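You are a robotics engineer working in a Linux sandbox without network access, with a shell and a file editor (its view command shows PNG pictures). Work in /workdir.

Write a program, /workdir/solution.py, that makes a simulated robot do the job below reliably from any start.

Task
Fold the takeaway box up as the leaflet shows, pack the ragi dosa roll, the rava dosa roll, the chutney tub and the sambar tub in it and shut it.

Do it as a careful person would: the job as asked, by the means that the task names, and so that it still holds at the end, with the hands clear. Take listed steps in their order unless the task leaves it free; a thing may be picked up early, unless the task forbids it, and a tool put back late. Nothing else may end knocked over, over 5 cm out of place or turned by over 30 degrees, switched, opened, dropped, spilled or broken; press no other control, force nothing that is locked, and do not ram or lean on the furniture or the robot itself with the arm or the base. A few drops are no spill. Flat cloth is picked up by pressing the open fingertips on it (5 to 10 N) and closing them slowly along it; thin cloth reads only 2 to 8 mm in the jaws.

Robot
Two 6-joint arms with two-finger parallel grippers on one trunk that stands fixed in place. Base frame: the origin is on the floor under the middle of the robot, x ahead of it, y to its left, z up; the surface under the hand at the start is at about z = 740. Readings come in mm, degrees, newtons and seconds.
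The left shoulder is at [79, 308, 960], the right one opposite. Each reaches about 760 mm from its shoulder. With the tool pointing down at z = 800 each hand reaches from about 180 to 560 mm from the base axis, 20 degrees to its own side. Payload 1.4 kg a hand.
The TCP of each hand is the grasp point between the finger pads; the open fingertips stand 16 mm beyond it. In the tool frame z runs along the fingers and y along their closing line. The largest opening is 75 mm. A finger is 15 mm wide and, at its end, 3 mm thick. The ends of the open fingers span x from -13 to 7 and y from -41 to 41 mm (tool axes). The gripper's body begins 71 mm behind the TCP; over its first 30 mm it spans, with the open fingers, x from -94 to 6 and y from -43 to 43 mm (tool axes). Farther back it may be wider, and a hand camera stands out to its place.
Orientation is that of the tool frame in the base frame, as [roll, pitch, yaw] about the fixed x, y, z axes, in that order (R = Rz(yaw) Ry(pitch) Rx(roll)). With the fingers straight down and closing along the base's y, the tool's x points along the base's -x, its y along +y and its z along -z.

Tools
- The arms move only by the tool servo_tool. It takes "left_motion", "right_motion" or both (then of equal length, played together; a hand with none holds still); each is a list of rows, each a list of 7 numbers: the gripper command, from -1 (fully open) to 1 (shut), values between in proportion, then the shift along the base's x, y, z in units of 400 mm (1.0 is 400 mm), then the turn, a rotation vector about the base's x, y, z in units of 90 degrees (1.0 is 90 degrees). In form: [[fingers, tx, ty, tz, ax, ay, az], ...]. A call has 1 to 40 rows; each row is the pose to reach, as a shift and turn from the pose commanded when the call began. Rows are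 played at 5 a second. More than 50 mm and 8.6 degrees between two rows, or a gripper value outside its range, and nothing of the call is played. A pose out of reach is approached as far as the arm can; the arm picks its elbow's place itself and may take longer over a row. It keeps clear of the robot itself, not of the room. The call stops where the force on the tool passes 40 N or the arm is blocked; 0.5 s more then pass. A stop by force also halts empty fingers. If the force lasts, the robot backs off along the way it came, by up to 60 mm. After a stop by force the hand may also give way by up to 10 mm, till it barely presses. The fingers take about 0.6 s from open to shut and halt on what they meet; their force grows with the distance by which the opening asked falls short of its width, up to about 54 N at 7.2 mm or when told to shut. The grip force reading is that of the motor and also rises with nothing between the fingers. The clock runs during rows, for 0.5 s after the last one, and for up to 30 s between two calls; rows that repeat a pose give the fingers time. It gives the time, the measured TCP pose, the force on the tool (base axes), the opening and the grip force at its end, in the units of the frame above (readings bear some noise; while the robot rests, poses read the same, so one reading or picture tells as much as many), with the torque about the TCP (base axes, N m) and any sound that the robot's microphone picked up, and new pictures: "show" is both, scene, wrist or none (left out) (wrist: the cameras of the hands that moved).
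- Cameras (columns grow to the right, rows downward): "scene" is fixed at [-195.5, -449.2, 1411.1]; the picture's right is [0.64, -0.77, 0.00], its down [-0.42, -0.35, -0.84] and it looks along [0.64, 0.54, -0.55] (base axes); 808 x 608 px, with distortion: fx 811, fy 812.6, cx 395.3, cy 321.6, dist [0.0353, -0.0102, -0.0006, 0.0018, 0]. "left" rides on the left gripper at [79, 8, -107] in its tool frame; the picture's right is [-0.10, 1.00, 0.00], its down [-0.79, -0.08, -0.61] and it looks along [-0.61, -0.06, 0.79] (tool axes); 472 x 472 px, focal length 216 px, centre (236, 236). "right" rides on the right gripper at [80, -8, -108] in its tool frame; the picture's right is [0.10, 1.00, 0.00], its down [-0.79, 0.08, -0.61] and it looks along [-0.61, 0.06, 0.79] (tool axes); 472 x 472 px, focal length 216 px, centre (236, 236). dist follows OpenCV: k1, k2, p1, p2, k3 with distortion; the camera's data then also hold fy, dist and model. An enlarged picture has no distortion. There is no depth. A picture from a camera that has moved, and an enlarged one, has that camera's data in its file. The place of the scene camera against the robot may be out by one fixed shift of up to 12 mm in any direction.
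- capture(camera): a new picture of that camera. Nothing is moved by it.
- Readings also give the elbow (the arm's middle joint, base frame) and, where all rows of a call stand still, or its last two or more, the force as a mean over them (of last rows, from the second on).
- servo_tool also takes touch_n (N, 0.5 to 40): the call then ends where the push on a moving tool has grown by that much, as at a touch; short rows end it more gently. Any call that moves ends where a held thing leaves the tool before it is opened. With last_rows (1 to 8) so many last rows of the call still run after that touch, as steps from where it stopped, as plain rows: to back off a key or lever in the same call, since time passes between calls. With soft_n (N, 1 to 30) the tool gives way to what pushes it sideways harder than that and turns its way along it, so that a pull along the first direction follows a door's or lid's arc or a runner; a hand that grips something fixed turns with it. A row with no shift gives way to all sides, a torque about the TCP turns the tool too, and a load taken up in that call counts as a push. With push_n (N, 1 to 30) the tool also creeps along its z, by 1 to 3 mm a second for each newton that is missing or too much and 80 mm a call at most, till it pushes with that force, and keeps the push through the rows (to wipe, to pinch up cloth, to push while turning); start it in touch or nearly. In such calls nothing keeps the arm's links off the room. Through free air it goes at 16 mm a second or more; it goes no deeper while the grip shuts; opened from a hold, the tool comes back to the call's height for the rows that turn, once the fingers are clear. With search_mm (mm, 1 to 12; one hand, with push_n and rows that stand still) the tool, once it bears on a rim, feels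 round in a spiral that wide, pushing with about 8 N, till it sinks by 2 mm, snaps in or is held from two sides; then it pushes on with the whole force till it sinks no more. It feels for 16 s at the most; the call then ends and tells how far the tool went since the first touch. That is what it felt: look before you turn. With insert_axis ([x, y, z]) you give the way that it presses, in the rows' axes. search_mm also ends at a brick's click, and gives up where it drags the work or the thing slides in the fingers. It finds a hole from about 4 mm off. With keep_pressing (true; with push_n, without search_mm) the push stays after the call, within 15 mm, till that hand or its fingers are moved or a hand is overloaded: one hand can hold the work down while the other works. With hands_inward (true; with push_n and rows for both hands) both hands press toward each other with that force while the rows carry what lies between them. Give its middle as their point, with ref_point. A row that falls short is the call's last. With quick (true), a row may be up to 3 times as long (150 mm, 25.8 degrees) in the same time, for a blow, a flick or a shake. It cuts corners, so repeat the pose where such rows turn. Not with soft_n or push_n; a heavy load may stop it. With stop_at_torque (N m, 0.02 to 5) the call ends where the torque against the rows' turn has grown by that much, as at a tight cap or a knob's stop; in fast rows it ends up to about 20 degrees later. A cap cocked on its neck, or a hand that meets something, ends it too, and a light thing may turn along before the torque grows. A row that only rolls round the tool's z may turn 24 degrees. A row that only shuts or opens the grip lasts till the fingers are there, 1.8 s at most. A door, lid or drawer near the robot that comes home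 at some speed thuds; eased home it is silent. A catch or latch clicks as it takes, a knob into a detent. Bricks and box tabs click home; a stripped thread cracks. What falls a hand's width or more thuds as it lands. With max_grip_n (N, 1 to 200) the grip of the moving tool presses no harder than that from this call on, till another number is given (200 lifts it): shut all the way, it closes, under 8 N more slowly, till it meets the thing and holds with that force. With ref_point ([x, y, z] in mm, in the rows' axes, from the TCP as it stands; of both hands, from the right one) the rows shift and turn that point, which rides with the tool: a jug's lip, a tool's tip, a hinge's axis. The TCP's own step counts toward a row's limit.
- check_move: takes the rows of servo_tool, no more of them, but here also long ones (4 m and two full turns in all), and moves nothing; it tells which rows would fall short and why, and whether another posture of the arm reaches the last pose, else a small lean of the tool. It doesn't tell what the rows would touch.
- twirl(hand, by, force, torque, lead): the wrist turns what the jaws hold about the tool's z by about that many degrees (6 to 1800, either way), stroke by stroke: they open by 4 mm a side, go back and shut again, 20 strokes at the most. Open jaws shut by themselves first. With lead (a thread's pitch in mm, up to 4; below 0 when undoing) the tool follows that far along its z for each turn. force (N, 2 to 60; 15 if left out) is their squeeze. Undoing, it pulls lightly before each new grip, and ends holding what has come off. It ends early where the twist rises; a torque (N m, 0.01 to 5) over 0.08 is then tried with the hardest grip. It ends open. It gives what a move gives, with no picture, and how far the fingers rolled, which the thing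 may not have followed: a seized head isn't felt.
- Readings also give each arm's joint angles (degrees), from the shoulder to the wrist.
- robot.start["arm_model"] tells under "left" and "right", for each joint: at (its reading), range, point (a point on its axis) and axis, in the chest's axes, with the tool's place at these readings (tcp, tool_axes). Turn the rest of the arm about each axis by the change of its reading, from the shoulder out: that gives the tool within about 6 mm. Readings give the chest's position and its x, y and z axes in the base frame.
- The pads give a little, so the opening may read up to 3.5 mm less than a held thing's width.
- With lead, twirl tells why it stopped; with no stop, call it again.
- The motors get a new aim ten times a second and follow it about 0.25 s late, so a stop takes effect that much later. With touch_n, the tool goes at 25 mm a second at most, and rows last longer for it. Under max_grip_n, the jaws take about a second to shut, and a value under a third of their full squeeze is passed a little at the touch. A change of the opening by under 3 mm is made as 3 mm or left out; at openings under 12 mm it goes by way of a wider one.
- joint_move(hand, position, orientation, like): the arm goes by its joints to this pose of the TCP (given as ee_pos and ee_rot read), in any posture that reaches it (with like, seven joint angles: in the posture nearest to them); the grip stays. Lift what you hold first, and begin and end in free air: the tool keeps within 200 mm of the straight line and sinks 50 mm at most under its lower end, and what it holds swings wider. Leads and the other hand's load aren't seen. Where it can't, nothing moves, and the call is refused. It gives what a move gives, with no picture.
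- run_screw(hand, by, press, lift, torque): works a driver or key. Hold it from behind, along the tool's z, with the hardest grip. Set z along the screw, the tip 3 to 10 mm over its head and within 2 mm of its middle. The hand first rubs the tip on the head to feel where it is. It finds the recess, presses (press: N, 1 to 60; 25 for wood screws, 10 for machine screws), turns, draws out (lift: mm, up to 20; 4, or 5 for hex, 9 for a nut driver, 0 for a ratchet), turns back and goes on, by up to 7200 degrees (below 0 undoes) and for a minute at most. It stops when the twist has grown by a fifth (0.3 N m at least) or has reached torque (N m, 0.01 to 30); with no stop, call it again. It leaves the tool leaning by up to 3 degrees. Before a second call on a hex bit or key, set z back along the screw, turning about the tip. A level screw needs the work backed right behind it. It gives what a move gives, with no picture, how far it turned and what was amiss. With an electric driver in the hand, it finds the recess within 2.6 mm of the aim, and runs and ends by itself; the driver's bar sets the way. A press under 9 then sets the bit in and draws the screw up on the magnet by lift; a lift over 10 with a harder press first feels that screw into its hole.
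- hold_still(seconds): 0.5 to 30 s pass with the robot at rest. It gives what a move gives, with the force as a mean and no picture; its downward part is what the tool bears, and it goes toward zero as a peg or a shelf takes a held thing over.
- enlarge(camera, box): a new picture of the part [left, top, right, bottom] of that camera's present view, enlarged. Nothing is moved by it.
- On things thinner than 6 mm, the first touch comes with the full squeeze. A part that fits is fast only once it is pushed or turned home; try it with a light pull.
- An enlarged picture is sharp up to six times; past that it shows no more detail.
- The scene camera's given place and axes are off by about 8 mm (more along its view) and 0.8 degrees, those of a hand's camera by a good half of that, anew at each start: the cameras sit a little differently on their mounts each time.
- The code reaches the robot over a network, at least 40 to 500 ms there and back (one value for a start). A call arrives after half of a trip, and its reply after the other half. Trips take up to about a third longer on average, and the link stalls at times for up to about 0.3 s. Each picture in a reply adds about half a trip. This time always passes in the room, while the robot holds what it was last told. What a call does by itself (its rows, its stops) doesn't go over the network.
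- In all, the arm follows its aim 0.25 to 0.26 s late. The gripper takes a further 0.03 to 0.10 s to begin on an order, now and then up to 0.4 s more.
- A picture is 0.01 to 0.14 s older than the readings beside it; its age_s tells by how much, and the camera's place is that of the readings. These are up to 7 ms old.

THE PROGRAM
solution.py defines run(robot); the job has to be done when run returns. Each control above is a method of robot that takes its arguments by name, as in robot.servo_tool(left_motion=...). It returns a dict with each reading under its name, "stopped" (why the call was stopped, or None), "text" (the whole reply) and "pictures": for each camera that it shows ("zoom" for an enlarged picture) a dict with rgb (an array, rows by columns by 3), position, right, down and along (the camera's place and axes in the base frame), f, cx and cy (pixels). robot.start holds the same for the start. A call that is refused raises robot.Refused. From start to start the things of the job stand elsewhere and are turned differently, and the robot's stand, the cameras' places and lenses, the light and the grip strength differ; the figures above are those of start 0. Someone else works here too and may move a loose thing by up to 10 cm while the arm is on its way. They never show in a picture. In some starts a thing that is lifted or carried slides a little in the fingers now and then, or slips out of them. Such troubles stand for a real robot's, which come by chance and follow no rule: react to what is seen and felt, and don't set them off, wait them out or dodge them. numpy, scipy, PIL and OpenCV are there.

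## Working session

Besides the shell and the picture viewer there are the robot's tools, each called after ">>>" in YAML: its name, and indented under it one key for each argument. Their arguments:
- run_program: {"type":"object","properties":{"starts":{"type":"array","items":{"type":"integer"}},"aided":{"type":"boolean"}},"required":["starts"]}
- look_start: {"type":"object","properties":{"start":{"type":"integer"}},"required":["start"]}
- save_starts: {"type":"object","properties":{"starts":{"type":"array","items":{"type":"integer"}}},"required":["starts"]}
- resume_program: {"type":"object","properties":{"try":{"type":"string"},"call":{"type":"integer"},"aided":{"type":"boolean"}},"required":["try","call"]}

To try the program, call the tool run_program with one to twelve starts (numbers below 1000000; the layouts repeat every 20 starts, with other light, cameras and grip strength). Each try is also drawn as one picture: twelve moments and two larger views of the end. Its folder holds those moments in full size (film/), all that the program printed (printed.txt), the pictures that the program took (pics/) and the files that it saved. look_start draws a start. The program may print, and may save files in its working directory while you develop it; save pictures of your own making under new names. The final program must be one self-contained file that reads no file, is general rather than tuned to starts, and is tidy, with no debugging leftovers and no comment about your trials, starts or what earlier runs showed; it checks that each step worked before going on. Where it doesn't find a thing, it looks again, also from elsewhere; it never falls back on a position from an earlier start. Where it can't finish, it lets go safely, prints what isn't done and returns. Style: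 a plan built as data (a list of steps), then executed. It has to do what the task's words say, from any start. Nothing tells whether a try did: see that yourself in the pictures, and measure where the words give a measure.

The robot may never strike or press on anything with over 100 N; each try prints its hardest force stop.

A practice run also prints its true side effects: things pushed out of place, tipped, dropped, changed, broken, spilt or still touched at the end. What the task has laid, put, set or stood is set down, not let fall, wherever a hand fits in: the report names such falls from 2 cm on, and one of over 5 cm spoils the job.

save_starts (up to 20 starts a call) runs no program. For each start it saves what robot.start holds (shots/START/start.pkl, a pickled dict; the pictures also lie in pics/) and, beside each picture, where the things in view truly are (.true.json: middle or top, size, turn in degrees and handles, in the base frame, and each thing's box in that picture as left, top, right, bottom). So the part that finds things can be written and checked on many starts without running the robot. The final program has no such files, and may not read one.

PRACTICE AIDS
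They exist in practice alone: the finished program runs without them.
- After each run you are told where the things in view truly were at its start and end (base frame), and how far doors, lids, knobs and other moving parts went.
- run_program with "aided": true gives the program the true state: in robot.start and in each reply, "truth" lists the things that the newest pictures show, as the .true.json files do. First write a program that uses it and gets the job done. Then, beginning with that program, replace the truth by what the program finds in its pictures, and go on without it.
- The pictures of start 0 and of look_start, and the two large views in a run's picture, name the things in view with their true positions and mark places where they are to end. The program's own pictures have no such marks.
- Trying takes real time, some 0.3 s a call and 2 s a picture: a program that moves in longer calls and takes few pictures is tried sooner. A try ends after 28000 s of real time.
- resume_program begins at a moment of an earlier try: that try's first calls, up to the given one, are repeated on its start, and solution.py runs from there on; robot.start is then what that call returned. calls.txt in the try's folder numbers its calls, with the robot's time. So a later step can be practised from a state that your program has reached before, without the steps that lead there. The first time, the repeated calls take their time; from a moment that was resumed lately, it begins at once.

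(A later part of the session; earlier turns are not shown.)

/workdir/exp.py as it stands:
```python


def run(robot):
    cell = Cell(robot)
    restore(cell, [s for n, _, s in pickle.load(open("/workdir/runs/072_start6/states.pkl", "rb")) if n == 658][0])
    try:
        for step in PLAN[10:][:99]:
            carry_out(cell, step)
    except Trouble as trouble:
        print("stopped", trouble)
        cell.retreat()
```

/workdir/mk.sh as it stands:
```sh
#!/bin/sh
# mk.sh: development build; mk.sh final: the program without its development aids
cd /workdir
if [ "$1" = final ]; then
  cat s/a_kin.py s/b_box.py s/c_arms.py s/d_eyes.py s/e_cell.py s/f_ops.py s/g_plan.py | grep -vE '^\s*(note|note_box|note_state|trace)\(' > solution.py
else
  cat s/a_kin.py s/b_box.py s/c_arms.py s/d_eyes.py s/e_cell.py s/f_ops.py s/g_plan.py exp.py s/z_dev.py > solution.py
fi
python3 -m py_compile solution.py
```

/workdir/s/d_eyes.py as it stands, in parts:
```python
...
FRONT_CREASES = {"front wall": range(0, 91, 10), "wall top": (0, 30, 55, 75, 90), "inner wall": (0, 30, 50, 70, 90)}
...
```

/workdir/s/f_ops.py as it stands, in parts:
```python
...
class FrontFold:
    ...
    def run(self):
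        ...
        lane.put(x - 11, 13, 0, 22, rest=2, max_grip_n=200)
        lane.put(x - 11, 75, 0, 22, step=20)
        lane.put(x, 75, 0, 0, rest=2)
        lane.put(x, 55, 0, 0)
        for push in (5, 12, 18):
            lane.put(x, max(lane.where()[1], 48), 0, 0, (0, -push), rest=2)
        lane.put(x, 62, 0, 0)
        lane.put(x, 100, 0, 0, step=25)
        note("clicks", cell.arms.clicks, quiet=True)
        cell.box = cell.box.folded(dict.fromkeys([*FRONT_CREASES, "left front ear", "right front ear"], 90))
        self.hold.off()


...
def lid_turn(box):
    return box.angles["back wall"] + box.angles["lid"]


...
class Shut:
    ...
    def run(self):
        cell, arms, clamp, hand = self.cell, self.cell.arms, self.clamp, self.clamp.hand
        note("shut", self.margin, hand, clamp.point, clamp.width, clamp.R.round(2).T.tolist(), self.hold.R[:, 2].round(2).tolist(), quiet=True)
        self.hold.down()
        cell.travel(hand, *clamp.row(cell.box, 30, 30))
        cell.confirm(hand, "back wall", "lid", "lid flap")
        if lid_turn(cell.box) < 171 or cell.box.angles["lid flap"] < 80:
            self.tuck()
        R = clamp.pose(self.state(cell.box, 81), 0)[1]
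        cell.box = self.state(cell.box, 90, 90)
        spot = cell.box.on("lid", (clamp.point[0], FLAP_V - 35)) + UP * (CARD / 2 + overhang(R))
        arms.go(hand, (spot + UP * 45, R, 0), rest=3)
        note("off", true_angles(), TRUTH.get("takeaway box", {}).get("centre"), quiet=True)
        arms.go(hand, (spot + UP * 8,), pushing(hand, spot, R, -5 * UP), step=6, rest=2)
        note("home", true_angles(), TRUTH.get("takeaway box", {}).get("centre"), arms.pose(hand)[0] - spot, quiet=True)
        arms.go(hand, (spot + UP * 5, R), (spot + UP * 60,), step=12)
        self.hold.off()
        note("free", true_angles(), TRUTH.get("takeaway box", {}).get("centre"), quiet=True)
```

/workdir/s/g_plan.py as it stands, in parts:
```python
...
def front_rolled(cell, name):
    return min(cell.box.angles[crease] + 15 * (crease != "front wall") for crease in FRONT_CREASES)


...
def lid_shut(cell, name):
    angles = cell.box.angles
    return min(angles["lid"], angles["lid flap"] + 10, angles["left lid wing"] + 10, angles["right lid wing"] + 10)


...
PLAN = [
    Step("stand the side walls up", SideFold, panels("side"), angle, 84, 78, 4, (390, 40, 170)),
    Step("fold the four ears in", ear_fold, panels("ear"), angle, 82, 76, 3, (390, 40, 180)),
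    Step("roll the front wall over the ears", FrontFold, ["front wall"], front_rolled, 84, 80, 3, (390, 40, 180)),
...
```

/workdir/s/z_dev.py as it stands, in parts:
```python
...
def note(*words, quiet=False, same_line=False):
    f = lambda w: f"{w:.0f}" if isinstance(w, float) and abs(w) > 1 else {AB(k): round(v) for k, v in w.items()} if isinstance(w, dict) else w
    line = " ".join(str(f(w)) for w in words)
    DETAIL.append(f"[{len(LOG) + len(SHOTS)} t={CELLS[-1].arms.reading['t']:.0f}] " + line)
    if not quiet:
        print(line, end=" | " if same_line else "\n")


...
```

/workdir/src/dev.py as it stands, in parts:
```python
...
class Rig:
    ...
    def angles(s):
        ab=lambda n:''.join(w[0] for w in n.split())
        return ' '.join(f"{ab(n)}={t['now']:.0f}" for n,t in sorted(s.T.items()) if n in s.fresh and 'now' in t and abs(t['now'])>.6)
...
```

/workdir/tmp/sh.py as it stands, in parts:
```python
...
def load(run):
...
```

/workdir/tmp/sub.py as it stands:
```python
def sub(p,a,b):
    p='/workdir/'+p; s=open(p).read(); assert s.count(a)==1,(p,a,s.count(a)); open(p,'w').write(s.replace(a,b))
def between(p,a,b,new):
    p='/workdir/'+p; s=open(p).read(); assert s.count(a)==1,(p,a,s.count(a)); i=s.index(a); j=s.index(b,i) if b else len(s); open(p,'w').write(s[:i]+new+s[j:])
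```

```bash
cd /workdir && grep -H "clicks" runs/072_*/detail.txt | cut -c1-200; python3 - <<'E'
import pickle,glob
for d in sorted(glob.glob('runs/072_*')):
    L=pickle.load(open(d+'/log.pkl','rb'))
    print(d,[(round(r['t']),r.get('heard')) for rows,r in L if r.get('heard')])
L=pickle.load(open(glob.glob('runs/073*')[0]+'/log.pkl','rb'))
print([(round(r['t']),r.get('heard')) for rows,r in L if r.get('heard')])
for rows,r in L[::-1]:
    if 'truth' in r:
        for t in r['truth']: print(t)
        break
E
ls runs/073*; cat runs/073*/printed.txt
```

```text
runs/072_start10/detail.txt:[485 t=896] clicks 2
runs/072_start12/detail.txt:[412 t=787] clicks 2
runs/072_start15/detail.txt:[353 t=620] clicks 2
runs/072_start17/detail.txt:[367 t=786] clicks 2
runs/072_start5/detail.txt:[339 t=721] clicks 2
runs/072_start6/detail.txt:[438 t=834] clicks 2
runs/072_start8/detail.txt:[360 t=657] clicks 2
runs/072_start8/detail.txt:[428 t=753] clicks 2
runs/072_start0 []
runs/072_start10 [(883, 'click, click')]
runs/072_start12 [(774, 'click, click')]
runs/072_start15 [(607, 'click, click')]
runs/072_start17 [(781, 'click, click')]
runs/072_start5 [(705, 'click, click')]
runs/072_start6 [(821, 'click, click')]
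runs/072_start8 [(645, 'click, click')]
[]
{'name': 'takeaway box', 'centre': [359.0, 26.0, 741.0], 'size': [183.0, 193.0, 3.0], 'yaw': -102.0, 'tilt': 0, 'foot_top_z': [740.0, 743.0]}
{'name': 'ragi dosa roll', 'centre': [351.0, -29.0, 755.0], 'size': [32.0, 140.0, 25.0], 'yaw': 78.0, 'tilt': 0, 'foot_top_z': [743.0, 768.0]}
{'name': 'takeaway box inside', 'top': [361.0, 26.0, 743.0], 'size': [156.0, 156.0], 'yaw': -102.0}
{'name': 'rava dosa roll', 'centre': [364.0, 13.0, 755.0], 'size': [32.0, 140.0, 25.0], 'yaw': 78.0, 'tilt': 0, 'foot_top_z': [743.0, 768.0]}
{'name': 'chutney tub', 'centre': [407.0, 62.0, 757.0], 'size': [56.0, 56.0, 28.0], 'yaw': -163.0, 'tilt': 0, 'foot_top_z': [743.0, 771.0]}
{'name': 'sambar tub', 'centre': [340.0, 74.0, 757.0], 'size': [56.0, 56.0, 28.0], 'yaw': -124.0, 'tilt': 0, 'foot_top_z': [743.0, 771.0]}
{'name': 'steel dosa platter', 'centre': [351.0, -297.0, 744.0], 'size': [125.0, 185.0, 8.0], 'yaw': 113.0, 'tilt': 0, 'foot_top_z': [740.0, 748.0]}
{'name': 'takeaway box left front ear', 'centre': [281.0, 107.0, 768.0], 'handles': [[276.0, 85.0, 758.0]], 'moves': 'turns', 'axis': [0.0, 0.01, 1.0], 'pivot': [287.0, 136.0, 769.0], 'now': 89.6, 'shut_open': [90.0, 0.0]}
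{'name': 'takeaway box left side', 'centre': [378.0, 116.0, 768.0], 'moves': 'turns', 'axis': [0.98, -0.21, 0.0], 'pivot': [378.0, 116.0, 741.0], 'now': 89.4, 'shut_open': [90.0, 0.0]}
{'name': 'takeaway box left lid wing', 'centre': [379.0, 111.0, 772.0], 'handles': [[368.0, 115.0, 756.0]], 'moves': 'turns', 'axis': [-0.98, 0.21, -0.02], 'pivot': [382.0, 110.0, 793.0], 'now': 88.0, 'shut_open': [90.0, 0.0]}
{'name': 'takeaway box right side', 'centre': [340.0, -64.0, 768.0], 'moves': 'turns', 'axis': [-0.98, 0.21, 0.0], 'pivot': [340.0, -63.0, 741.0], 'now': 89.4, 'shut_open': [90.0, 0.0]}
{'name': 'takeaway box right lid wing', 'centre': [342.0, -60.0, 772.0], 'handles': [[331.0, -58.0, 756.0]], 'moves': 'turns', 'axis': [0.98, -0.21, 0.02], 'pivot': [345.0, -60.0, 793.0], 'now': 88.0, 'shut_open': [90.0, 0.0]}
{'name': 'takeaway box wall top', 'centre': [268.0, 46.0, 795.0], 'moves': 'turns', 'axis': [0.21, 0.98, 0.0], 'pivot': [264.0, 47.0, 794.0], 'now': 85.0, 'shut_open': [90.0, 0.0]}
{'name': 'takeaway box front wall', 'centre': [264.0, 47.0, 768.0], 'moves': 'turns', 'axis': [0.21, 0.98, 0.0], 'pivot': [265.0, 47.0, 741.0], 'now': 89.5, 'shut_open': [90.0, 0.0]}
{'name': 'takeaway box inner wall', 'centre': [271.0, 45.0, 769.0], 'handles': [[272.0, 45.0, 751.0]], 'moves': 'turns', 'axis': [0.21, 0.98, 0.0], 'pivot': [271.0, 45.0, 795.0], 'now': 94.2, 'shut_open': [90.0, 0.0]}
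{'name': 'takeaway box lid flap', 'centre': [275.0, 44.0, 769.0], 'handles': [[275.0, 44.0, 754.0]], 'moves': 'turns', 'axis': [-0.21, -0.98, 0.0], 'pivot': [275.0, 44.0, 791.0], 'now': 88.9, 'shut_open': [90.0, 0.0]}
calls.txt
detail.txt
film
film.png
log.pkl
pics
printed.txt
shots.pkl
solution.py
states.pkl
1350s l 88 (66) | 1406s l 86 (91) | 1447s l 88 (91) | 
```

```bash
cd /workdir && cp -r s s_bak4 && python3 - <<'E'
import sys; sys.path.insert(0,'tmp')
from sub import sub
sub('s/g_plan.py','''    return min(cell.box.angles[crease] + 15 * (crease != "front wall") for crease in FRONT_CREASES)
''','''    rolled = min(cell.box.angles[crease] + 15 * (crease != "front wall") for crease in FRONT_CREASES)
    return rolled if cell.arms.clicks >= 2 else min(rolled, 82)
''')
sub('s/g_plan.py','''    return min(angles["lid"], angles["lid flap"] + 10, angles["left lid wing"] + 10, angles["right lid wing"] + 10)
''','''    return min(lid_turn(cell.box) - 90, *(angles[name] + 20 for name in ("lid flap", "left lid wing", "right lid wing")))
''')
sub('s/g_plan.py','angle, 84, 78, 4, (390, 40, 170)','angle, 84, 78, 6, (390, 40, 170)')
sub('s/g_plan.py','angle, 82, 76, 3, (390, 40, 180)','angle, 82, 76, 4, (390, 40, 180)')
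sub('s/f_ops.py','''cell.box.angles["lid flap"] < 80:''','''cell.box.angles["lid flap"] < 67:''')
sub('s/f_ops.py','''        note("clicks", cell.arms.clicks, quiet=True)
''','''        note("clicks", cell.arms.clicks, quiet=True)
        if cell.arms.clicks >= 2:
            self.loose = ()
''')
E
: > exp.py; ./mk.sh
```

```text
(no output)
```

>>> run_program:
  starts: [21,22,23,24,27,29,31,33,34,36,38,39]
  aided: true

```text
start 21: the program ran to its end; ended at 1020 s after 527 calls; force stops 0; side effects: none; picture: runs/074_start21/film.png
truly, at the start (base frame, mm): takeaway box middle [394.0, -75.0, 741.0], turned 168.0 degrees; ragi dosa roll middle [465.0, -486.0, 756.0], turned -59.0 degrees; takeaway box inside top [394.0, -77.0, 743.0], turned 168.0 degrees; rava dosa roll middle [494.0, -539.0, 756.0], turned -62.0 degrees; chutney tub middle [604.0, 433.0, 754.0], turned -16.0 degrees; sambar tub middle [348.0, 245.0, 754.0], turned -173.0 degrees; takeaway box right front ear middle [304.0, 69.0, 741.0], turned to -0.0 degrees (shut 90.0, open 0.0); takeaway box right side middle [278.0, -51.0, 741.0], turned to 0.0 degrees (shut 90.0, open 0.0); takeaway box front wall middle [419.0, 46.0, 741.0], turned to -0.0 degrees (shut 90.0, open 0.0); takeaway box wall top middle [425.0, 75.0, 741.0], turned to -0.0 degrees (shut 90.0, open 0.0); takeaway box right back ear middle [253.0, -171.0, 741.0], turned to 0.0 degrees (shut 90.0, open 0.0); takeaway box inner wall middle [431.0, 104.0, 741.0], turned to -0.0 degrees (shut 90.0, open 0.0); takeaway box back wall middle [369.0, -196.0, 741.0], turned to -0.0 degrees (shut 90.0, open 0.0); takeaway box right lid wing middle [238.0, -292.0, 741.0], turned to 0.0 degrees (shut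 90.0, open 0.0); takeaway box lid middle [344.0, -311.0, 741.0], turned to 0.0 degrees (shut 90.0, open 0.0); takeaway box left back ear middle [484.0, -219.0, 741.0], turned to 0.0 degrees (shut 90.0, open 0.0)
truly, at the end (base frame, mm): takeaway box middle [402.0, 51.0, 741.0], turned -179.0 degrees; ragi dosa roll middle [465.0, -486.0, 756.0], turned -59.0 degrees; takeaway box inside top [402.0, 49.0, 743.0], turned -179.0 degrees; rava dosa roll middle [494.0, -539.0, 756.0], turned -62.0 degrees; chutney tub middle [604.0, 433.0, 754.0], turned -16.0 degrees; takeaway box lid flap middle [407.0, -304.0, 742.0], turned to 0.1 degrees (shut 90.0, open 0.0); takeaway box inner wall middle [400.0, 215.0, 771.0], turned to 67.5 degrees (shut 90.0, open 0.0); takeaway box right lid wing middle [297.0, -195.0, 742.0], turned to 0.0 degrees (shut 90.0, open 0.0); steel dosa platter middle [480.0, -512.0, 744.0], turned -61.0 degrees; takeaway box wall top middle [400.0, 204.0, 745.0], turned to 3.1 degrees (shut 90.0, open 0.0); takeaway box lid middle [405.0, -190.0, 742.0], turned to -0.1 degrees (shut 90.0, open 0.0); takeaway box right front ear middle [337.0, 143.0, 769.0], turned to 90.0 degrees (shut 90.0, open 0.0); takeaway box front wall middle [400.0, 174.0, 743.0], turned to 3.5 degrees (shut 90.0, open 0.0); takeaway box left front ear middle [464.0, 155.0, 768.0], turned to 70.0 degrees (shut 90.0, open 0.0); takeaway box left lid wing middle [513.0, -192.0, 742.0], turned to 0.2 degrees (shut 90.0, open 0.0); takeaway box back wall middle [403.0, -72.0, 742.0], turned to 0.1 degrees (shut 90.0, open 0.0)
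truly, parts that move: takeaway box right front ear turns from 90 (shut) to 0 (open) degrees: -0 at the start, -70.1 to 161 on the way, 90 at the end; takeaway box right side turns from 90 (shut) to 0 (open) degrees: 0 at the start, 0 to 160.8 on the way, 87.7 at the end; takeaway box front wall turns from 90 (shut) to 0 (open) degrees: -0 at the start, -0.1 to 17.5 on the way, 3.5 at the end; takeaway box wall top turns from 90 (shut) to 0 (open) degrees: -0 at the start, -0 to 16.3 on the way, 3.1 at the end; takeaway box right back ear turns from 90 (shut) to 0 (open) degrees: 0 at the start, -77.4 to 163.2 on the way, 91.4 at the end; takeaway box inner wall turns from 90 (shut) to 0 (open) degrees: -0 at the start, -0 to 120.7 on the way, 67.5 at the end; takeaway box back wall turns from 90 (shut) to 0 (open) degrees: -0 at the start, -0.5 to 1.4 on the way, 0.1 at the end; takeaway box right lid wing turns from 90 (shut) to 0 (open) degrees: 0 at the start, 0 to 0 on the way, 0 at the end
132s ls 91 (90) | right side: the finger slipped off the wall's edge
207s rs -6 (0) | 281s rs 93 (90) | 403s lbe 85 (84) | 491s rfe 89 (90) | 570s lfe 93 (88) | 622s rbe 12 (12) | 678s rbe 88 (92) | 786s fw -4 (2) | 910s fw 4 (3) | 1020s fw 7 (4) | Stopped, as it did not come out as it should. Not done: roll the front wall over the ears; raise the back wall and the lid; fold the lid's wings; fold the lid's flap; pack the ragi dosa roll; pack the rava dosa roll; pack the chutney tub; pack the sambar tub; lower the lid, wings inside; shut the lid, flap inside

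start 22: the program ran to its end; ended at 1436 s after 722 calls; force stops 0; side effects: none; picture: runs/074_start22/film.png
truly, at the start (base frame, mm): takeaway box middle [365.0, -91.0, 741.0], turned 154.0 degrees; ragi dosa roll middle [380.0, -554.0, 756.0], turned 34.0 degrees; takeaway box inside top [364.0, -93.0, 743.0], turned 154.0 degrees; rava dosa roll middle [431.0, -522.0, 756.0], turned 31.0 degrees; chutney tub middle [482.0, 344.0, 754.0], turned -144.0 degrees; sambar tub middle [394.0, 253.0, 754.0], turned -94.0 degrees; takeaway box right side middle [258.0, -40.0, 741.0], turned to 0.0 degrees (shut 90.0, open 0.0); takeaway box left lid wing middle [357.0, -359.0, 741.0], turned to 0.0 degrees (shut 90.0, open 0.0); takeaway box right front ear middle [311.0, 70.0, 741.0], turned to -0.0 degrees (shut 90.0, open 0.0); takeaway box lid middle [261.0, -309.0, 741.0], turned to 0.0 degrees (shut 90.0, open 0.0); takeaway box back wall middle [312.0, -202.0, 741.0], turned to -0.0 degrees (shut 90.0, open 0.0); takeaway box left back ear middle [419.0, -253.0, 741.0], turned to 0.0 degrees (shut 90.0, open 0.0); takeaway box front wall middle [418.0, 20.0, 741.0], turned to -0.0 degrees (shut 90.0, open 0.0); takeaway box lid flap middle [212.0, -411.0, 741.0], turned to 0.0 degrees (shut 90.0, open 0.0); takeaway box wall top middle [431.0, 47.0, 741.0], turned to -0.0 degrees (shut 90.0, open 0.0); takeaway box right lid wing middle [162.0, -265.0, 741.0], turned to 0.0 degrees (shut 90.0, open 0.0)
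truly, at the end (base frame, mm): takeaway box middle [338.0, 13.0, 741.0], turned -102.0 degrees; steel dosa platter middle [406.0, -538.0, 744.0], turned 32.0 degrees; takeaway box left side middle [357.0, 102.0, 768.0], turned to 90.5 degrees (shut 90.0, open 0.0); takeaway box right side middle [320.0, -77.0, 768.0], turned to 89.5 degrees (shut 90.0, open 0.0); takeaway box left lid wing middle [360.0, 98.0, 771.0], turned to 88.1 degrees (shut 90.0, open 0.0); takeaway box right lid wing middle [324.0, -74.0, 771.0], turned to 88.0 degrees (shut 90.0, open 0.0); takeaway box wall top middle [247.0, 31.0, 795.0], turned to 86.5 degrees (shut 90.0, open 0.0); takeaway box front wall middle [243.0, 32.0, 768.0], turned to 89.5 degrees (shut 90.0, open 0.0); takeaway box inner wall middle [250.0, 31.0, 769.0], turned to 92.7 degrees (shut 90.0, open 0.0); takeaway box lid flap middle [255.0, 30.0, 767.0], turned to 86.6 degrees (shut 90.0, open 0.0); takeaway box lid middle [345.0, 11.0, 792.0], turned to 93.3 degrees (shut 90.0, open 0.0); takeaway box back wall middle [434.0, -7.0, 768.0], turned to 88.3 degrees (shut 90.0, open 0.0)
truly, parts that move: takeaway box right side turns from 90 (shut) to 0 (open) degrees: 0 at the start, 0 to 161 on the way, 89.5 at the end; takeaway box left lid wing turns from 90 (shut) to 0 (open) degrees: 0 at the start, 0 to 138 on the way, 88.1 at the end; takeaway box right front ear turns from 90 (shut) to 0 (open) degrees: -0 at the start, -73.2 to 162.6 on the way, 89.6 at the end; takeaway box lid turns from 90 (shut) to 0 (open) degrees: 0 at the start, -1.6 to 93.3 on the way, 93.3 at the end; takeaway box back wall turns from 90 (shut) to 0 (open) degrees: -0 at the start, -3 to 90.5 on the way, 88.3 at the end; takeaway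 box left back ear turns from 90 (shut) to 0 (open) degrees: 0 at the start, -73.9 to 158.6 on the way, 89.5 at the end; takeaway box front wall turns from 90 (shut) to 0 (open) degrees: -0 at the start, -0 to 90.5 on the way, 89.5 at the end; takeaway box lid flap turns from 90 (shut) to 0 (open) degrees: 0 at the start, -28.1 to 105.9 on the way, 86.6 at the end
143s rs 89 (89) | 237s ls 90 (90) | 294s lbe 90 (88) | 344s rbe 15 (16) | 396s rbe 90 (89) | 454s lfe 83 (87) | 518s rfe 21 (22) | 570s rfe 92 (90) | 687s fw 82 (90) | 792s fw 89 (90) | 867s bw 40 (43) | 945s rlw 75 (74) | 1022s llw 77 (76) | 1112s lf 62 (57) | 1166s rdr -8 | 1216s rdr -3 | 1258s ct -4 | 1300s st -4 | 1381s l 87 (67) | 1436s l 90 (93) | The box is folded, packed and shut.

start 23: the program ran to its end; ended at 1828 s after 885 calls; force stops 0; side effects: none; picture: runs/074_start23/film.png
truly, at the start (base frame, mm): takeaway box middle [340.0, 75.0, 741.0], turned 151.0 degrees; ragi dosa roll middle [341.0, -335.0, 756.0], turned -50.0 degrees; takeaway box inside top [339.0, 73.0, 743.0], turned 151.0 degrees; rava dosa roll middle [378.0, -382.0, 756.0], turned -53.0 degrees; chutney tub middle [217.0, 432.0, 754.0], turned -82.0 degrees; sambar tub middle [522.0, 582.0, 754.0], turned 162.0 degrees; takeaway box left back ear middle [382.0, -90.0, 741.0], turned to 0.0 degrees (shut 90.0, open 0.0); takeaway box back wall middle [279.0, -32.0, 741.0], turned to -0.0 degrees (shut 90.0, open 0.0); takeaway box left lid wing middle [314.0, -191.0, 741.0], turned to 0.0 degrees (shut 90.0, open 0.0); takeaway box lid middle [221.0, -135.0, 741.0], turned to 0.0 degrees (shut 90.0, open 0.0); takeaway box left side middle [443.0, 17.0, 741.0], turned to 0.0 degrees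 (shut 90.0, open 0.0); takeaway box right back ear middle [177.0, 26.0, 741.0], turned to 0.0 degrees (shut 90.0, open 0.0); takeaway box right front ear middle [297.0, 240.0, 741.0], turned to -0.0 degrees (shut 90.0, open 0.0); takeaway box right side middle [237.0, 133.0, 741.0], turned to 0.0 degrees (shut 90.0, open 0.0); takeaway box right lid wing middle [126.0, -85.0, 741.0], turned to 0.0 degrees (shut 90.0, open 0.0); takeaway box lid flap middle [166.0, -234.0, 741.0], turned to 0.0 degrees (shut 90.0, open 0.0)
truly, at the end (base frame, mm): takeaway box middle [346.0, -16.0, 741.0], turned -73.0 degrees; steel dosa platter middle [364.0, -360.0, 744.0], turned -54.0 degrees; takeaway box right side middle [372.0, -104.0, 768.0], turned to 89.5 degrees (shut 90.0, open 0.0); takeaway box right lid wing middle [374.0, -99.0, 771.0], turned to 88.0 degrees (shut 90.0, open 0.0); takeaway box left side middle [320.0, 72.0, 768.0], turned to 90.1 degrees (shut 90.0, open 0.0); takeaway box left lid wing middle [324.0, 69.0, 771.0], turned to 88.1 degrees (shut 90.0, open 0.0); takeaway box wall top middle [256.0, -43.0, 795.0], turned to 86.0 degrees (shut 90.0, open 0.0); takeaway box front wall middle [253.0, -44.0, 768.0], turned to 89.5 degrees (shut 90.0, open 0.0); takeaway box inner wall middle [260.0, -42.0, 769.0], turned to 93.2 degrees (shut 90.0, open 0.0); takeaway box lid flap middle [264.0, -40.0, 768.0], turned to 87.2 degrees (shut 90.0, open 0.0); takeaway box lid middle [352.0, -14.0, 792.0], turned to 92.8 degrees (shut 90.0, open 0.0); takeaway box back wall middle [439.0, 12.0, 768.0], turned to 88.6 degrees (shut 90.0, open 0.0)
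truly, parts that move: takeaway box left back ear turns from 90 (shut) to 0 (open) degrees: 0 at the start, -78.8 to 160.9 on the way, 89.5 at the end; takeaway box back wall turns from 90 (shut) to 0 (open) degrees: -0 at the start, -3 to 90.5 on the way, 88.6 at the end; takeaway box left lid wing turns from 90 (shut) to 0 (open) degrees: 0 at the start, -4.1 to 141.6 on the way, 88.1 at the end; takeaway box lid turns from 90 (shut) to 0 (open) degrees: 0 at the start, -1.6 to 92.8 on the way, 92.8 at the end; takeaway box left side turns from 90 (shut) to 0 (open) degrees: 0 at the start, 0 to 161.5 on the way, 90.1 at the end; takeaway box right back ear turns from 90 (shut) to 0 (open) degrees: 0 at the start, -78 to 161.5 on the way, 90.8 at the end; takeaway box right front ear turns from 90 (shut) to 0 (open) degrees: -0 at the start, -74.7 to 161.7 on the way, 89.6 at the end; takeaway box right side turns from 90 (shut) to 0 (open) degrees: 0 at the start, 0 to 161.1 on the way, 89.5 at the end
112s ls 89 (88) | right side: the finger rode over the wall's edge
180s rs 0 (0) | 246s rs 89 (88) | 301s rfe 88 (90) | 355s lbe 79 (79) | 407s lbe 91 (92) | 480s lfe 85 (87) | 545s rbe 40 (41) | 597s rbe 89 (89) | 695s fw 89 (90) | 778s bw 42 (45) | 872s llw 46 (44) | 939s llw 79 (78) | 1012s rlw 51 (50) | 1095s rlw 78 (73) | 1194s lf 56 (56) | 1285s lf 65 (62) | 1338s rdr -2 | 1377s rdr -3 | chutney tub: the box is not where it was
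1438s ct -1000 | chutney tub: the box is not where it was
1535s ct -1000 | 1578s ct -2 | 1621s st -1 | 1703s l 89 (65) | lid: the left hand fell short
1739s l 65 (64) | lid: the left hand fell short
1776s l 64 (64) | 1828s l 90 (93) | The box is folded, packed and shut.

start 24: the program ran to its end; ended at 1755 s after 755 calls; force stops 0; side effects: none; picture: runs/074_start24/film.png
truly, at the start (base frame, mm): takeaway box middle [378.0, 45.0, 741.0], turned 178.0 degrees; ragi dosa roll middle [562.0, -424.0, 756.0], turned -138.0 degrees; takeaway box inside top [378.0, 43.0, 743.0], turned 178.0 degrees; rava dosa roll middle [516.0, -462.0, 756.0], turned -141.0 degrees; chutney tub middle [393.0, 341.0, 754.0], turned -67.0 degrees; sambar tub middle [485.0, 417.0, 754.0], turned 84.0 degrees; takeaway box right front ear middle [265.0, 173.0, 741.0], turned to -0.0 degrees (shut 90.0, open 0.0); takeaway box right side middle [260.0, 50.0, 741.0], turned to 0.0 degrees (shut 90.0, open 0.0); takeaway box front wall middle [383.0, 168.0, 741.0], turned to -0.0 degrees (shut 90.0, open 0.0); takeaway box wall top middle [384.0, 198.0, 741.0], turned to -0.0 degrees (shut 90.0, open 0.0); takeaway box inner wall middle [386.0, 227.0, 741.0], turned to -0.0 degrees (shut 90.0, open 0.0); takeaway box left front ear middle [501.0, 162.0, 741.0], turned to -0.0 degrees (shut 90.0, open 0.0); takeaway box right back ear middle [254.0, -72.0, 741.0], turned to 0.0 degrees (shut 90.0, open 0.0); takeaway box left side middle [496.0, 40.0, 741.0], turned to 0.0 degrees (shut 90.0, open 0.0); takeaway box back wall middle [372.0, -78.0, 741.0], turned to -0.0 degrees (shut 90.0, open 0.0); takeaway box lid flap middle [362.0, -309.0, 741.0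], turned to 0.0 degrees (shut 90.0, open 0.0)
truly, at the end (base frame, mm): takeaway box middle [343.0, -16.0, 741.0], turned -80.0 degrees; ragi dosa roll middle [356.0, -70.0, 755.0], turned -80.0 degrees; rava dosa roll middle [342.0, -30.0, 755.0], turned -83.0 degrees; sambar tub middle [307.0, 25.0, 757.0], turned 32.0 degrees; steel dosa platter middle [539.0, -443.0, 744.0], turned -140.0 degrees; takeaway box right lid wing middle [358.0, -102.0, 813.0], turned to 88.5 degrees (shut 90.0, open 0.0); takeaway box right side middle [358.0, -106.0, 768.0], turned to 90.4 degrees (shut 90.0, open 0.0); takeaway box left lid wing middle [329.0, 71.0, 813.0], turned to 88.9 degrees (shut 90.0, open 0.0); takeaway box left side middle [328.0, 74.0, 768.0], turned to 90.7 degrees (shut 90.0, open 0.0); takeaway box lid flap middle [255.0, -30.0, 854.0], turned to 62.0 degrees (shut 90.0, open 0.0); takeaway box wall top middle [250.0, -31.0, 795.0], turned to 89.6 degrees (shut 90.0, open 0.0); takeaway box lid middle [355.0, -14.0, 831.0], turned to 66.0 degrees (shut 90.0, open 0.0); takeaway box front wall middle [247.0, -32.0, 768.0], turned to 89.5 degrees (shut 90.0, open 0.0); takeaway box inner wall middle [254.0, -30.0, 768.0], turned to 89.7 degrees (shut 90.0, open 0.0); takeaway box left front ear middle [240.0, 30.0, 768.0], turned to 89.6 degrees (shut 90.0, open 0.0); takeaway box back wall middle [438.0, 0.0, 768.0], turned to 90.4 degrees (shut 90.0, open 0.0)
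truly, parts that move: takeaway box right front ear turns from 90 (shut) to 0 (open) degrees: -0 at the start, -78.8 to 163.3 on the way, 89.6 at the end; takeaway box right side turns from 90 (shut) to 0 (open) degrees: 0 at the start, 0 to 161.9 on the way, 90.4 at the end; takeaway box front wall turns from 90 (shut) to 0 (open) degrees: -0 at the start, -0 to 90.5 on the way, 89.5 at the end; takeaway box wall top turns from 90 (shut) to 0 (open) degrees: -0 at the start, -0 to 98.2 on the way, 89.6 at the end; takeaway box inner wall turns from 90 (shut) to 0 (open) degrees: -0 at the start, -0 to 110.9 on the way, 89.7 at the end; takeaway box left front ear turns from 90 (shut) to 0 (open) degrees: -0 at the start, -77.4 to 156.3 on the way, 89.6 at the end; takeaway box right back ear turns from 90 (shut) to 0 (open) degrees: 0 at the start, -78.9 to 161.9 on the way, 90 at the end; takeaway box left side turns from 90 (shut) to 0 (open) degrees: 0 at the start, 0 to 161.4 on the way, 90.7 at the end
167s rs 92 (91) | 271s ls 91 (92) | 335s lfe 85 (88) | 390s rfe 9 (11) | 450s rfe 93 (92) | 513s lbe 85 (85) | 586s rbe 27 (30) | 644s rbe 89 (90) | 782s fw 87 (90) | 867s bw 46 (45) | 956s rlw 57 (53) | 1020s llw 50 (46) | 1098s rlw 75 (75) | 1192s llw 74 (72) | 1256s lf 61 (62) | 1303s rdr -7 | 1350s rdr -8 | 1397s ct -1 | 1446s st -3 | 1523s l 95 (66) | lid: the left hand fell short
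1570s l 67 (66) | lid: the left hand fell short
1614s l 67 (66) | lid: the left hand fell short
1662s l 67 (66) | lid: the left hand fell short
1707s l 67 (66) | lid: the left hand fell short
1754s l 67 (66) | Stopped, as it did not come out as it should. Not done: shut the lid, flap inside

start 27: the program ran to its end; ended at 1518 s after 761 calls; force stops 0; side effects: none; picture: runs/074_start27/film.png
truly, at the start (base frame, mm): takeaway box middle [327.0, 103.0, 741.0], turned 169.0 degrees; ragi dosa roll middle [580.0, -230.0, 756.0], turned -153.0 degrees; takeaway box inside top [326.0, 102.0, 743.0], turned 169.0 degrees; rava dosa roll middle [526.0, -256.0, 756.0], turned -156.0 degrees; chutney tub middle [352.0, 462.0, 754.0], turned 136.0 degrees; sambar tub middle [599.0, 492.0, 754.0], turned 129.0 degrees; takeaway box right front ear middle [234.0, 246.0, 741.0], turned to -0.0 degrees (shut 90.0, open 0.0); takeaway box front wall middle [350.0, 225.0, 741.0], turned to -0.0 degrees (shut 90.0, open 0.0); takeaway box right side middle [211.0, 126.0, 741.0], turned to 0.0 degrees (shut 90.0, open 0.0); takeaway box wall top middle [355.0, 254.0, 741.0], turned to -0.0 degrees (shut 90.0, open 0.0); takeaway box inner wall middle [361.0, 283.0, 741.0], turned to -0.0 degrees (shut 90.0, open 0.0); takeaway box lid flap middle [260.0, -245.0, 741.0], turned to 0.0 degrees (shut 90.0, open 0.0); takeaway box left front ear middle [466.0, 202.0, 741.0], turned to -0.0 degrees (shut 90.0, open 0.0); takeaway box left side middle [443.0, 81.0, 741.0], turned to 0.0 degrees (shut 90.0, open 0.0); takeaway box right back ear middle [188.0, 5.0, 741.0], turned to 0.0 degrees (shut 90.0, open 0.0); takeaway box back wall middle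 [303.0, -18.0, 741.0], turned to -0.0 degrees (shut 90.0, open 0.0)
truly, at the end (base frame, mm): takeaway box right side middle [356.0, -95.0, 768.0], turned to 89.4 degrees (shut 90.0, open 0.0); takeaway box right lid wing middle [361.0, -91.0, 772.0], turned to 88.0 degrees (shut 90.0, open 0.0); steel dosa platter middle [553.0, -243.0, 744.0], turned -155.0 degrees; takeaway box left side middle [388.0, 85.0, 768.0], turned to 90.5 degrees (shut 90.0, open 0.0); takeaway box left lid wing middle [391.0, 81.0, 772.0], turned to 88.2 degrees (shut 90.0, open 0.0); takeaway box wall top middle [280.0, 12.0, 795.0], turned to 87.3 degrees (shut 90.0, open 0.0); takeaway box front wall middle [277.0, 12.0, 768.0], turned to 89.5 degrees (shut 90.0, open 0.0); takeaway box inner wall middle [284.0, 11.0, 769.0], turned to 91.9 degrees (shut 90.0, open 0.0); takeaway box lid flap middle [288.0, 10.0, 770.0], turned to 87.1 degrees (shut 90.0, open 0.0); takeaway box lid middle [379.0, -6.0, 793.0], turned to 92.8 degrees (shut 90.0, open 0.0); leaflet middle [671.0, 192.0, 873.0], turned -95.0 degrees; takeaway box back wall middle [468.0, -21.0, 768.0], turned to 88.1 degrees (shut 90.0, open 0.0)
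truly, parts that move: takeaway box right front ear turns from 90 (shut) to 0 (open) degrees: -0 at the start, -76 to 162.8 on the way, 89.6 at the end; takeaway box front wall turns from 90 (shut) to 0 (open) degrees: -0 at the start, -0 to 90.6 on the way, 89.5 at the end; takeaway box right side turns from 90 (shut) to 0 (open) degrees: 0 at the start, 0 to 161.7 on the way, 89.4 at the end; takeaway box wall top turns from 90 (shut) to 0 (open) degrees: -0 at the start, -0 to 98.2 on the way, 87.3 at the end; takeaway box inner wall turns from 90 (shut) to 0 (open) degrees: -0 at the start, -0 to 106.2 on the way, 91.9 at the end; takeaway box lid flap turns from 90 (shut) to 0 (open) degrees: 0 at the start, -31.3 to 114.9 on the way, 87.1 at the end; takeaway box left front ear turns from 90 (shut) to 0 (open) degrees: -0 at the start, -76.6 to 157.1 on the way, 89.6 at the end; takeaway box left side turns from 90 (shut) to 0 (open) degrees: 0 at the start, 0 to 161.4 on the way, 90.5 at the end
118s ls 88 (89) | right side: the finger rode over the wall's edge
179s rs 7 (0) | right side: the finger rode over the wall's edge
224s rs 4 (0) | right side: the finger slipped off the wall's edge
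280s rs 5 (0) | 347s rs 91 (90) | 403s lbe 83 (82) | 458s rfe 88 (90) | 531s lfe 85 (88) | 600s rbe 49 (49) | 670s rbe 91 (89) | 784s fw 87 (90) | 860s bw 46 (44) | 937s rlw 81 (81) | 1014s llw 62 (68) | left lid wing: the left lid wing is not in the jaws
1057s llw 61 (64) | 1111s llw 80 (81) | 1165s lf 62 (62) | 1208s rdr -6 | 1254s rdr -5 | 1301s ct -1 | sambar tub: the sambar tub is not where it was
1327s st -1000 | 1400s st -7 | 1463s l 86 (66) | 1518s l 89 (93) | The box is folded, packed and shut.

start 29: the program ran to its end; ended at 1776 s after 823 calls; force stops 1, the hardest at 40 N; side effects: none; picture: runs/074_start29/film.png
truly, at the start (base frame, mm): takeaway box middle [339.0, 168.0, 741.0], turned -162.0 degrees; ragi dosa roll middle [402.0, -346.0, 756.0], turned 172.0 degrees; takeaway box inside top [339.0, 166.0, 743.0], turned -162.0 degrees; rava dosa roll middle [343.0, -336.0, 756.0], turned 169.0 degrees; chutney tub middle [481.0, 536.0, 754.0], turned -151.0 degrees; sambar tub middle [567.0, 475.0, 754.0], turned -89.0 degrees; takeaway box right lid wing middle [311.0, -98.0, 741.0], turned to 0.0 degrees (shut 90.0, open 0.0); takeaway box right back ear middle [264.0, 15.0, 741.0], turned to 0.0 degrees (shut 90.0, open 0.0); takeaway box lid middle [413.0, -62.0, 741.0], turned to 0.0 degrees (shut 90.0, open 0.0); takeaway box back wall middle [377.0, 51.0, 741.0], turned to -0.0 degrees (shut 90.0, open 0.0); takeaway box right side middle [226.0, 132.0, 741.0], turned to 0.0 degrees (shut 90.0, open 0.0); takeaway box lid flap middle [448.0, -170.0, 741.0], turned to 0.0 degrees (shut 90.0, open 0.0); takeaway box inner wall middle [283.0, 342.0, 741.0], turned to -0.0 degrees (shut 90.0, open 0.0);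 takeaway box left lid wing middle [517.0, -32.0, 741.0], turned to 0.0 degrees (shut 90.0, open 0.0); takeaway box wall top middle [292.0, 314.0, 741.0], turned to -0.0 degrees (shut 90.0, open 0.0); takeaway box left back ear middle [489.0, 87.0, 741.0], turned to 0.0 degrees (shut 90.0, open 0.0)
truly, at the end (base frame, mm): takeaway box middle [411.0, -3.0, 741.0], turned -91.0 degrees; ragi dosa roll middle [404.0, -57.0, 755.0], turned -92.0 degrees; takeaway box inside top [413.0, -3.0, 743.0], turned -91.0 degrees; rava dosa roll middle [363.0, -339.0, 756.0], turned 172.0 degrees; chutney tub middle [481.0, 536.0, 754.0], turned -151.0 degrees; sambar tub middle [567.0, 475.0, 754.0], turned -89.0 degrees; steel dosa platter middle [373.0, -341.0, 744.0], turned 170.0 degrees; takeaway box right side middle [410.0, -94.0, 768.0], turned to 89.5 degrees (shut 90.0, open 0.0); takeaway box left side middle [412.0, 89.0, 768.0], turned to 89.4 degrees (shut 90.0, open 0.0); takeaway box right front ear middle [317.0, -64.0, 768.0], turned to 89.6 degrees (shut 90.0, open 0.0); takeaway box right lid wing middle [560.0, -97.0, 871.0], turned to 73.4 degrees (shut 90.0, open 0.0); takeaway box left lid wing middle [562.0, 89.0, 871.0], turned to 71.8 degrees (shut 90.0, open 0.0); takeaway box wall top middle [317.0, -2.0, 795.0], turned to 81.2 degrees (shut 90.0, open 0.0); takeaway box right back ear middle [504.0, -66.0, 768.0], turned to 88.6 degrees (shut 90.0, open 0.0); takeaway box inner wall middle [321.0, -2.0, 769.0], turned to 97.9 degrees (shut 90.0, open 0.0); takeaway box front wall middle [314.0, -2.0, 768.0], turned to 89.5 degrees (shut 90.0, open 0.0)
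truly, parts that move: takeaway box right lid wing turns from 90 (shut) to 0 (open) degrees: 0 at the start, -0.3 to 135 on the way, 73.4 at the end; takeaway box right back ear turns from 90 (shut) to 0 (open) degrees: 0 at the start, -77.1 to 162.1 on the way, 88.6 at the end; takeaway box lid turns from 90 (shut) to 0 (open) degrees: 0 at the start, -1.6 to 79.7 on the way, 32.2 at the end; takeaway box back wall turns from 90 (shut) to 0 (open) degrees: -0 at the start, -2.3 to 90.5 on the way, 38.9 at the end; takeaway box right side turns from 90 (shut) to 0 (open) degrees: 0 at the start, 0 to 160.8 on the way, 89.5 at the end; takeaway box lid flap turns from 90 (shut) to 0 (open) degrees: 0 at the start, -21.3 to 115.5 on the way, 64.1 at the end; takeaway box inner wall turns from 90 (shut) to 0 (open) degrees: -0 at the start, -0 to 111.5 on the way, 97.9 at the end; takeaway box left lid wing turns from 90 (shut) to 0 (open) degrees: 0 at the start, -0.4 to 129.7 on the way, 71.8 at the end
left side: the finger rode over the wall's edge
102s ls 0 (0) | left side: stopped in row 3 (right hand): the force on the tool passed its limit at 40 N (the readings are from after the stop); the commanded pose is now the measured one
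153s ls -0 (0) | 228s ls 90 (90) | 316s rs 89 (89) | 374s rfe 85 (90) | 428s lbe 71 (70) | 482s lbe 85 (84) | 549s lfe 5 (5) | 607s lfe 85 (87) | 672s rbe 40 (41) | 726s rbe 91 (89) | 829s fw 82 (90) | 926s fw 87 (90) | 984s bw 43 (45) | 1060s rlw 75 (74) | 1136s llw 50 (49) | 1217s llw 74 (72) | 1294s lf 59 (58) | 1395s lf 68 (65) | 1495s rdr -5 | rava dosa roll: the rava dosa roll is not in the jaws
1558s rdr -96 | rava dosa roll: the rava dosa roll is not in the jaws
1601s rdr -104 | rava dosa roll: the rava dosa roll is not in the jaws
1642s rdr -1000 | rava dosa roll: there is no place for the box where the hands can do this
1730s rdr -1000 | rava dosa roll: there is no place for the box where the hands can do this
1776s rdr -1000 | Stopped, as it did not come out as it should. Not done: pack the rava dosa roll; pack the chutney tub; pack the sambar tub; lower the lid, wings inside; shut the lid, flap inside

start 31: the program ran to its end; ended at 1417 s after 687 calls; force stops 0; side effects: none; picture: runs/074_start31/film.png
truly, at the start (base frame, mm): takeaway box middle [310.0, 31.0, 741.0], turned 177.0 degrees; ragi dosa roll middle [320.0, -549.0, 756.0], turned 64.0 degrees; takeaway box inside top [310.0, 30.0, 743.0], turned 177.0 degrees; rava dosa roll middle [349.0, -496.0, 756.0], turned 61.0 degrees; chutney tub middle [353.0, 330.0, 754.0], turned -159.0 degrees; sambar tub middle [579.0, 346.0, 754.0], turned 154.0 degrees; takeaway box right side middle [192.0, 37.0, 741.0], turned to 0.0 degrees (shut 90.0, open 0.0); takeaway box front wall middle [316.0, 155.0, 741.0], turned to -0.0 degrees (shut 90.0, open 0.0); takeaway box right front ear middle [198.0, 159.0, 741.0], turned to -0.0 degrees (shut 90.0, open 0.0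); takeaway box wall top middle [317.0, 184.0, 741.0], turned to -0.0 degrees (shut 90.0, open 0.0); takeaway box lid middle [298.0, -210.0, 741.0], turned to 0.0 degrees (shut 90.0, open 0.0); takeaway box back wall middle [304.0, -92.0, 741.0], turned to -0.0 degrees (shut 90.0, open 0.0); takeaway box inner wall middle [318.0, 214.0, 741.0], turned to -0.0 degrees (shut 90.0, open 0.0); takeaway box right lid wing middle [190.0, -208.0, 741.0], turned to 0.0 degrees (shut 90.0, open 0.0); takeaway box right back ear middle [186.0, -85.0, 741.0], turned to 0.0 degrees (shut 90.0, open 0.0); takeaway box left side middle [428.0, 26.0, 741.0], turned to 0.0 degrees (shut 90.0, open 0.0)
truly, at the end (base frame, mm): takeaway box middle [353.0, 20.0, 741.0], turned -98.0 degrees; steel dosa platter middle [334.0, -522.0, 744.0], turned 62.0 degrees; takeaway box left side middle [365.0, 111.0, 768.0], turned to 90.2 degrees (shut 90.0, open 0.0); takeaway box left lid wing middle [366.0, 107.0, 773.0], turned to 88.1 degrees (shut 90.0, open 0.0); takeaway box right side middle [341.0, -71.0, 768.0], turned to 89.3 degrees (shut 90.0, open 0.0); takeaway box right lid wing middle [343.0, -67.0, 773.0], turned to 88.0 degrees (shut 90.0, open 0.0); takeaway box wall top middle [260.0, 33.0, 794.0], turned to 91.0 degrees (shut 90.0, open 0.0); takeaway box lid flap middle [267.0, 32.0, 771.0], turned to 90.3 degrees (shut 90.0, open 0.0); takeaway box front wall middle [257.0, 33.0, 768.0], turned to 89.5 degrees (shut 90.0, open 0.0); takeaway box inner wall middle [264.0, 32.0, 768.0], turned to 88.3 degrees (shut 90.0, open 0.0); takeaway box lid middle [358.0, 20.0, 794.0], turned to 89.9 degrees (shut 90.0, open 0.0); takeaway box back wall middle [449.0, 8.0, 768.0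], turned to 90.4 degrees (shut 90.0, open 0.0)
truly, parts that move: takeaway box right side turns from 90 (shut) to 0 (open) degrees: 0 at the start, 0 to 161.9 on the way, 89.3 at the end; takeaway box front wall turns from 90 (shut) to 0 (open) degrees: -0 at the start, -0 to 90.5 on the way, 89.5 at the end; takeaway box right front ear turns from 90 (shut) to 0 (open) degrees: -0 at the start, -78.8 to 162.4 on the way, 89.6 at the end; takeaway box wall top turns from 90 (shut) to 0 (open) degrees: -0 at the start, -0.1 to 97.9 on the way, 91 at the end; takeaway box lid turns from 90 (shut) to 0 (open) degrees: 0 at the start, -1.6 to 89.9 on the way, 89.9 at the end; takeaway box back wall turns from 90 (shut) to 0 (open) degrees: -0 at the start, -3 to 90.5 on the way, 90.4 at the end; takeaway box inner wall turns from 90 (shut) to 0 (open) degrees: -0 at the start, -0 to 110.2 on the way, 88.3 at the end; takeaway box right lid wing turns from 90 (shut) to 0 (open) degrees: 0 at the start, 0 to 131.3 on the way, 88 at the end
141s rs 91 (89) | 228s ls 90 (89) | 302s lbe 86 (85) | 359s lfe 83 (86) | 408s rbe 31 (32) | 460s rbe 90 (90) | 509s rfe 17 (19) | 561s rfe 83 (90) | 661s fw 87 (90) | 734s bw 45 (45) | 811s rlw 53 (51) | 870s llw 55 (54) | 950s llw 74 (74) | 1022s rlw 74 (73) | 1077s lf 62 (60) | 1121s rdr -3 | 1204s rdr -1 | 1272s ct -1 | 1320s st -4 | 1363s l 88 (66) | 1417s l 90 (90) | The box is folded, packed and shut.

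start 33: the program ran to its end; ended at 1939 s after 805 calls; force stops 0; side effects: none; picture: runs/074_start33/film.png
truly, at the start (base frame, mm): takeaway box middle [446.0, 59.0, 741.0], turned 149.0 degrees; ragi dosa roll middle [571.0, -518.0, 756.0], turned -151.0 degrees; takeaway box inside top [445.0, 57.0, 743.0], turned 149.0 degrees; rava dosa roll middle [518.0, -545.0, 756.0], turned -154.0 degrees; chutney tub middle [397.0, 349.0, 754.0], turned 160.0 degrees; sambar tub middle [618.0, 323.0, 754.0], turned -48.0 degrees; takeaway box lid flap middle [265.0, -246.0, 741.0], turned to 0.0 degrees (shut 90.0, open 0.0); takeaway box right front ear middle [407.0, 224.0, 741.0], turned to -0.0 degrees (shut 90.0, open 0.0); steel dosa platter middle [545.0, -531.0, 744.0], turned -153.0 degrees; takeaway box left lid wing middle [414.0, -207.0, 741.0], turned to 0.0 degrees (shut 90.0, open 0.0); takeaway box lid middle [323.0, -149.0, 741.0], turned to 0.0 degrees (shut 90.0, open 0.0); takeaway box right side middle [345.0, 119.0, 741.0], turned to 0.0 degrees (shut 90.0, open 0.0); takeaway box inner wall middle [539.0, 216.0, 741.0], turned to -0.0 degrees (shut 90.0, open 0.0)
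truly, at the end (base frame, mm): takeaway box middle [330.0, 4.0, 741.0], turned -83.0 degrees; sambar tub middle [293.0, 46.0, 757.0], turned 47.0 degrees; takeaway box left lid wing middle [324.0, 92.0, 830.0], turned to 86.9 degrees (shut 90.0, open 0.0); takeaway box right lid wing middle [346.0, -82.0, 830.0], turned to 87.3 degrees (shut 90.0, open 0.0); takeaway box left side middle [318.0, 96.0, 768.0], turned to 88.9 degrees (shut 90.0, open 0.0); steel dosa platter middle [545.0, -531.0, 744.0], turned -153.0 degrees; takeaway box right side middle [341.0, -87.0, 768.0], turned to 89.2 degrees (shut 90.0, open 0.0); takeaway box lid flap middle [255.0, -5.0, 885.0], turned to 64.1 degrees (shut 90.0, open 0.0); takeaway box lid middle [349.0, 7.0, 845.0], turned to 55.9 degrees (shut 90.0, open 0.0); takeaway box wall top middle [237.0, -7.0, 795.0], turned to 83.9 degrees (shut 90.0, open 0.0); takeaway box inner wall middle [241.0, -7.0, 769.0], turned to 95.2 degrees (shut 90.0, open 0.0); takeaway box front wall middle [233.0, -8.0, 768.0], turned to 89.5 degrees (shut 90.0, open 0.0); takeaway box back wall middle [425.0, 16.0, 768.0], turned to 90.4 degrees (shut 90.0, open 0.0)
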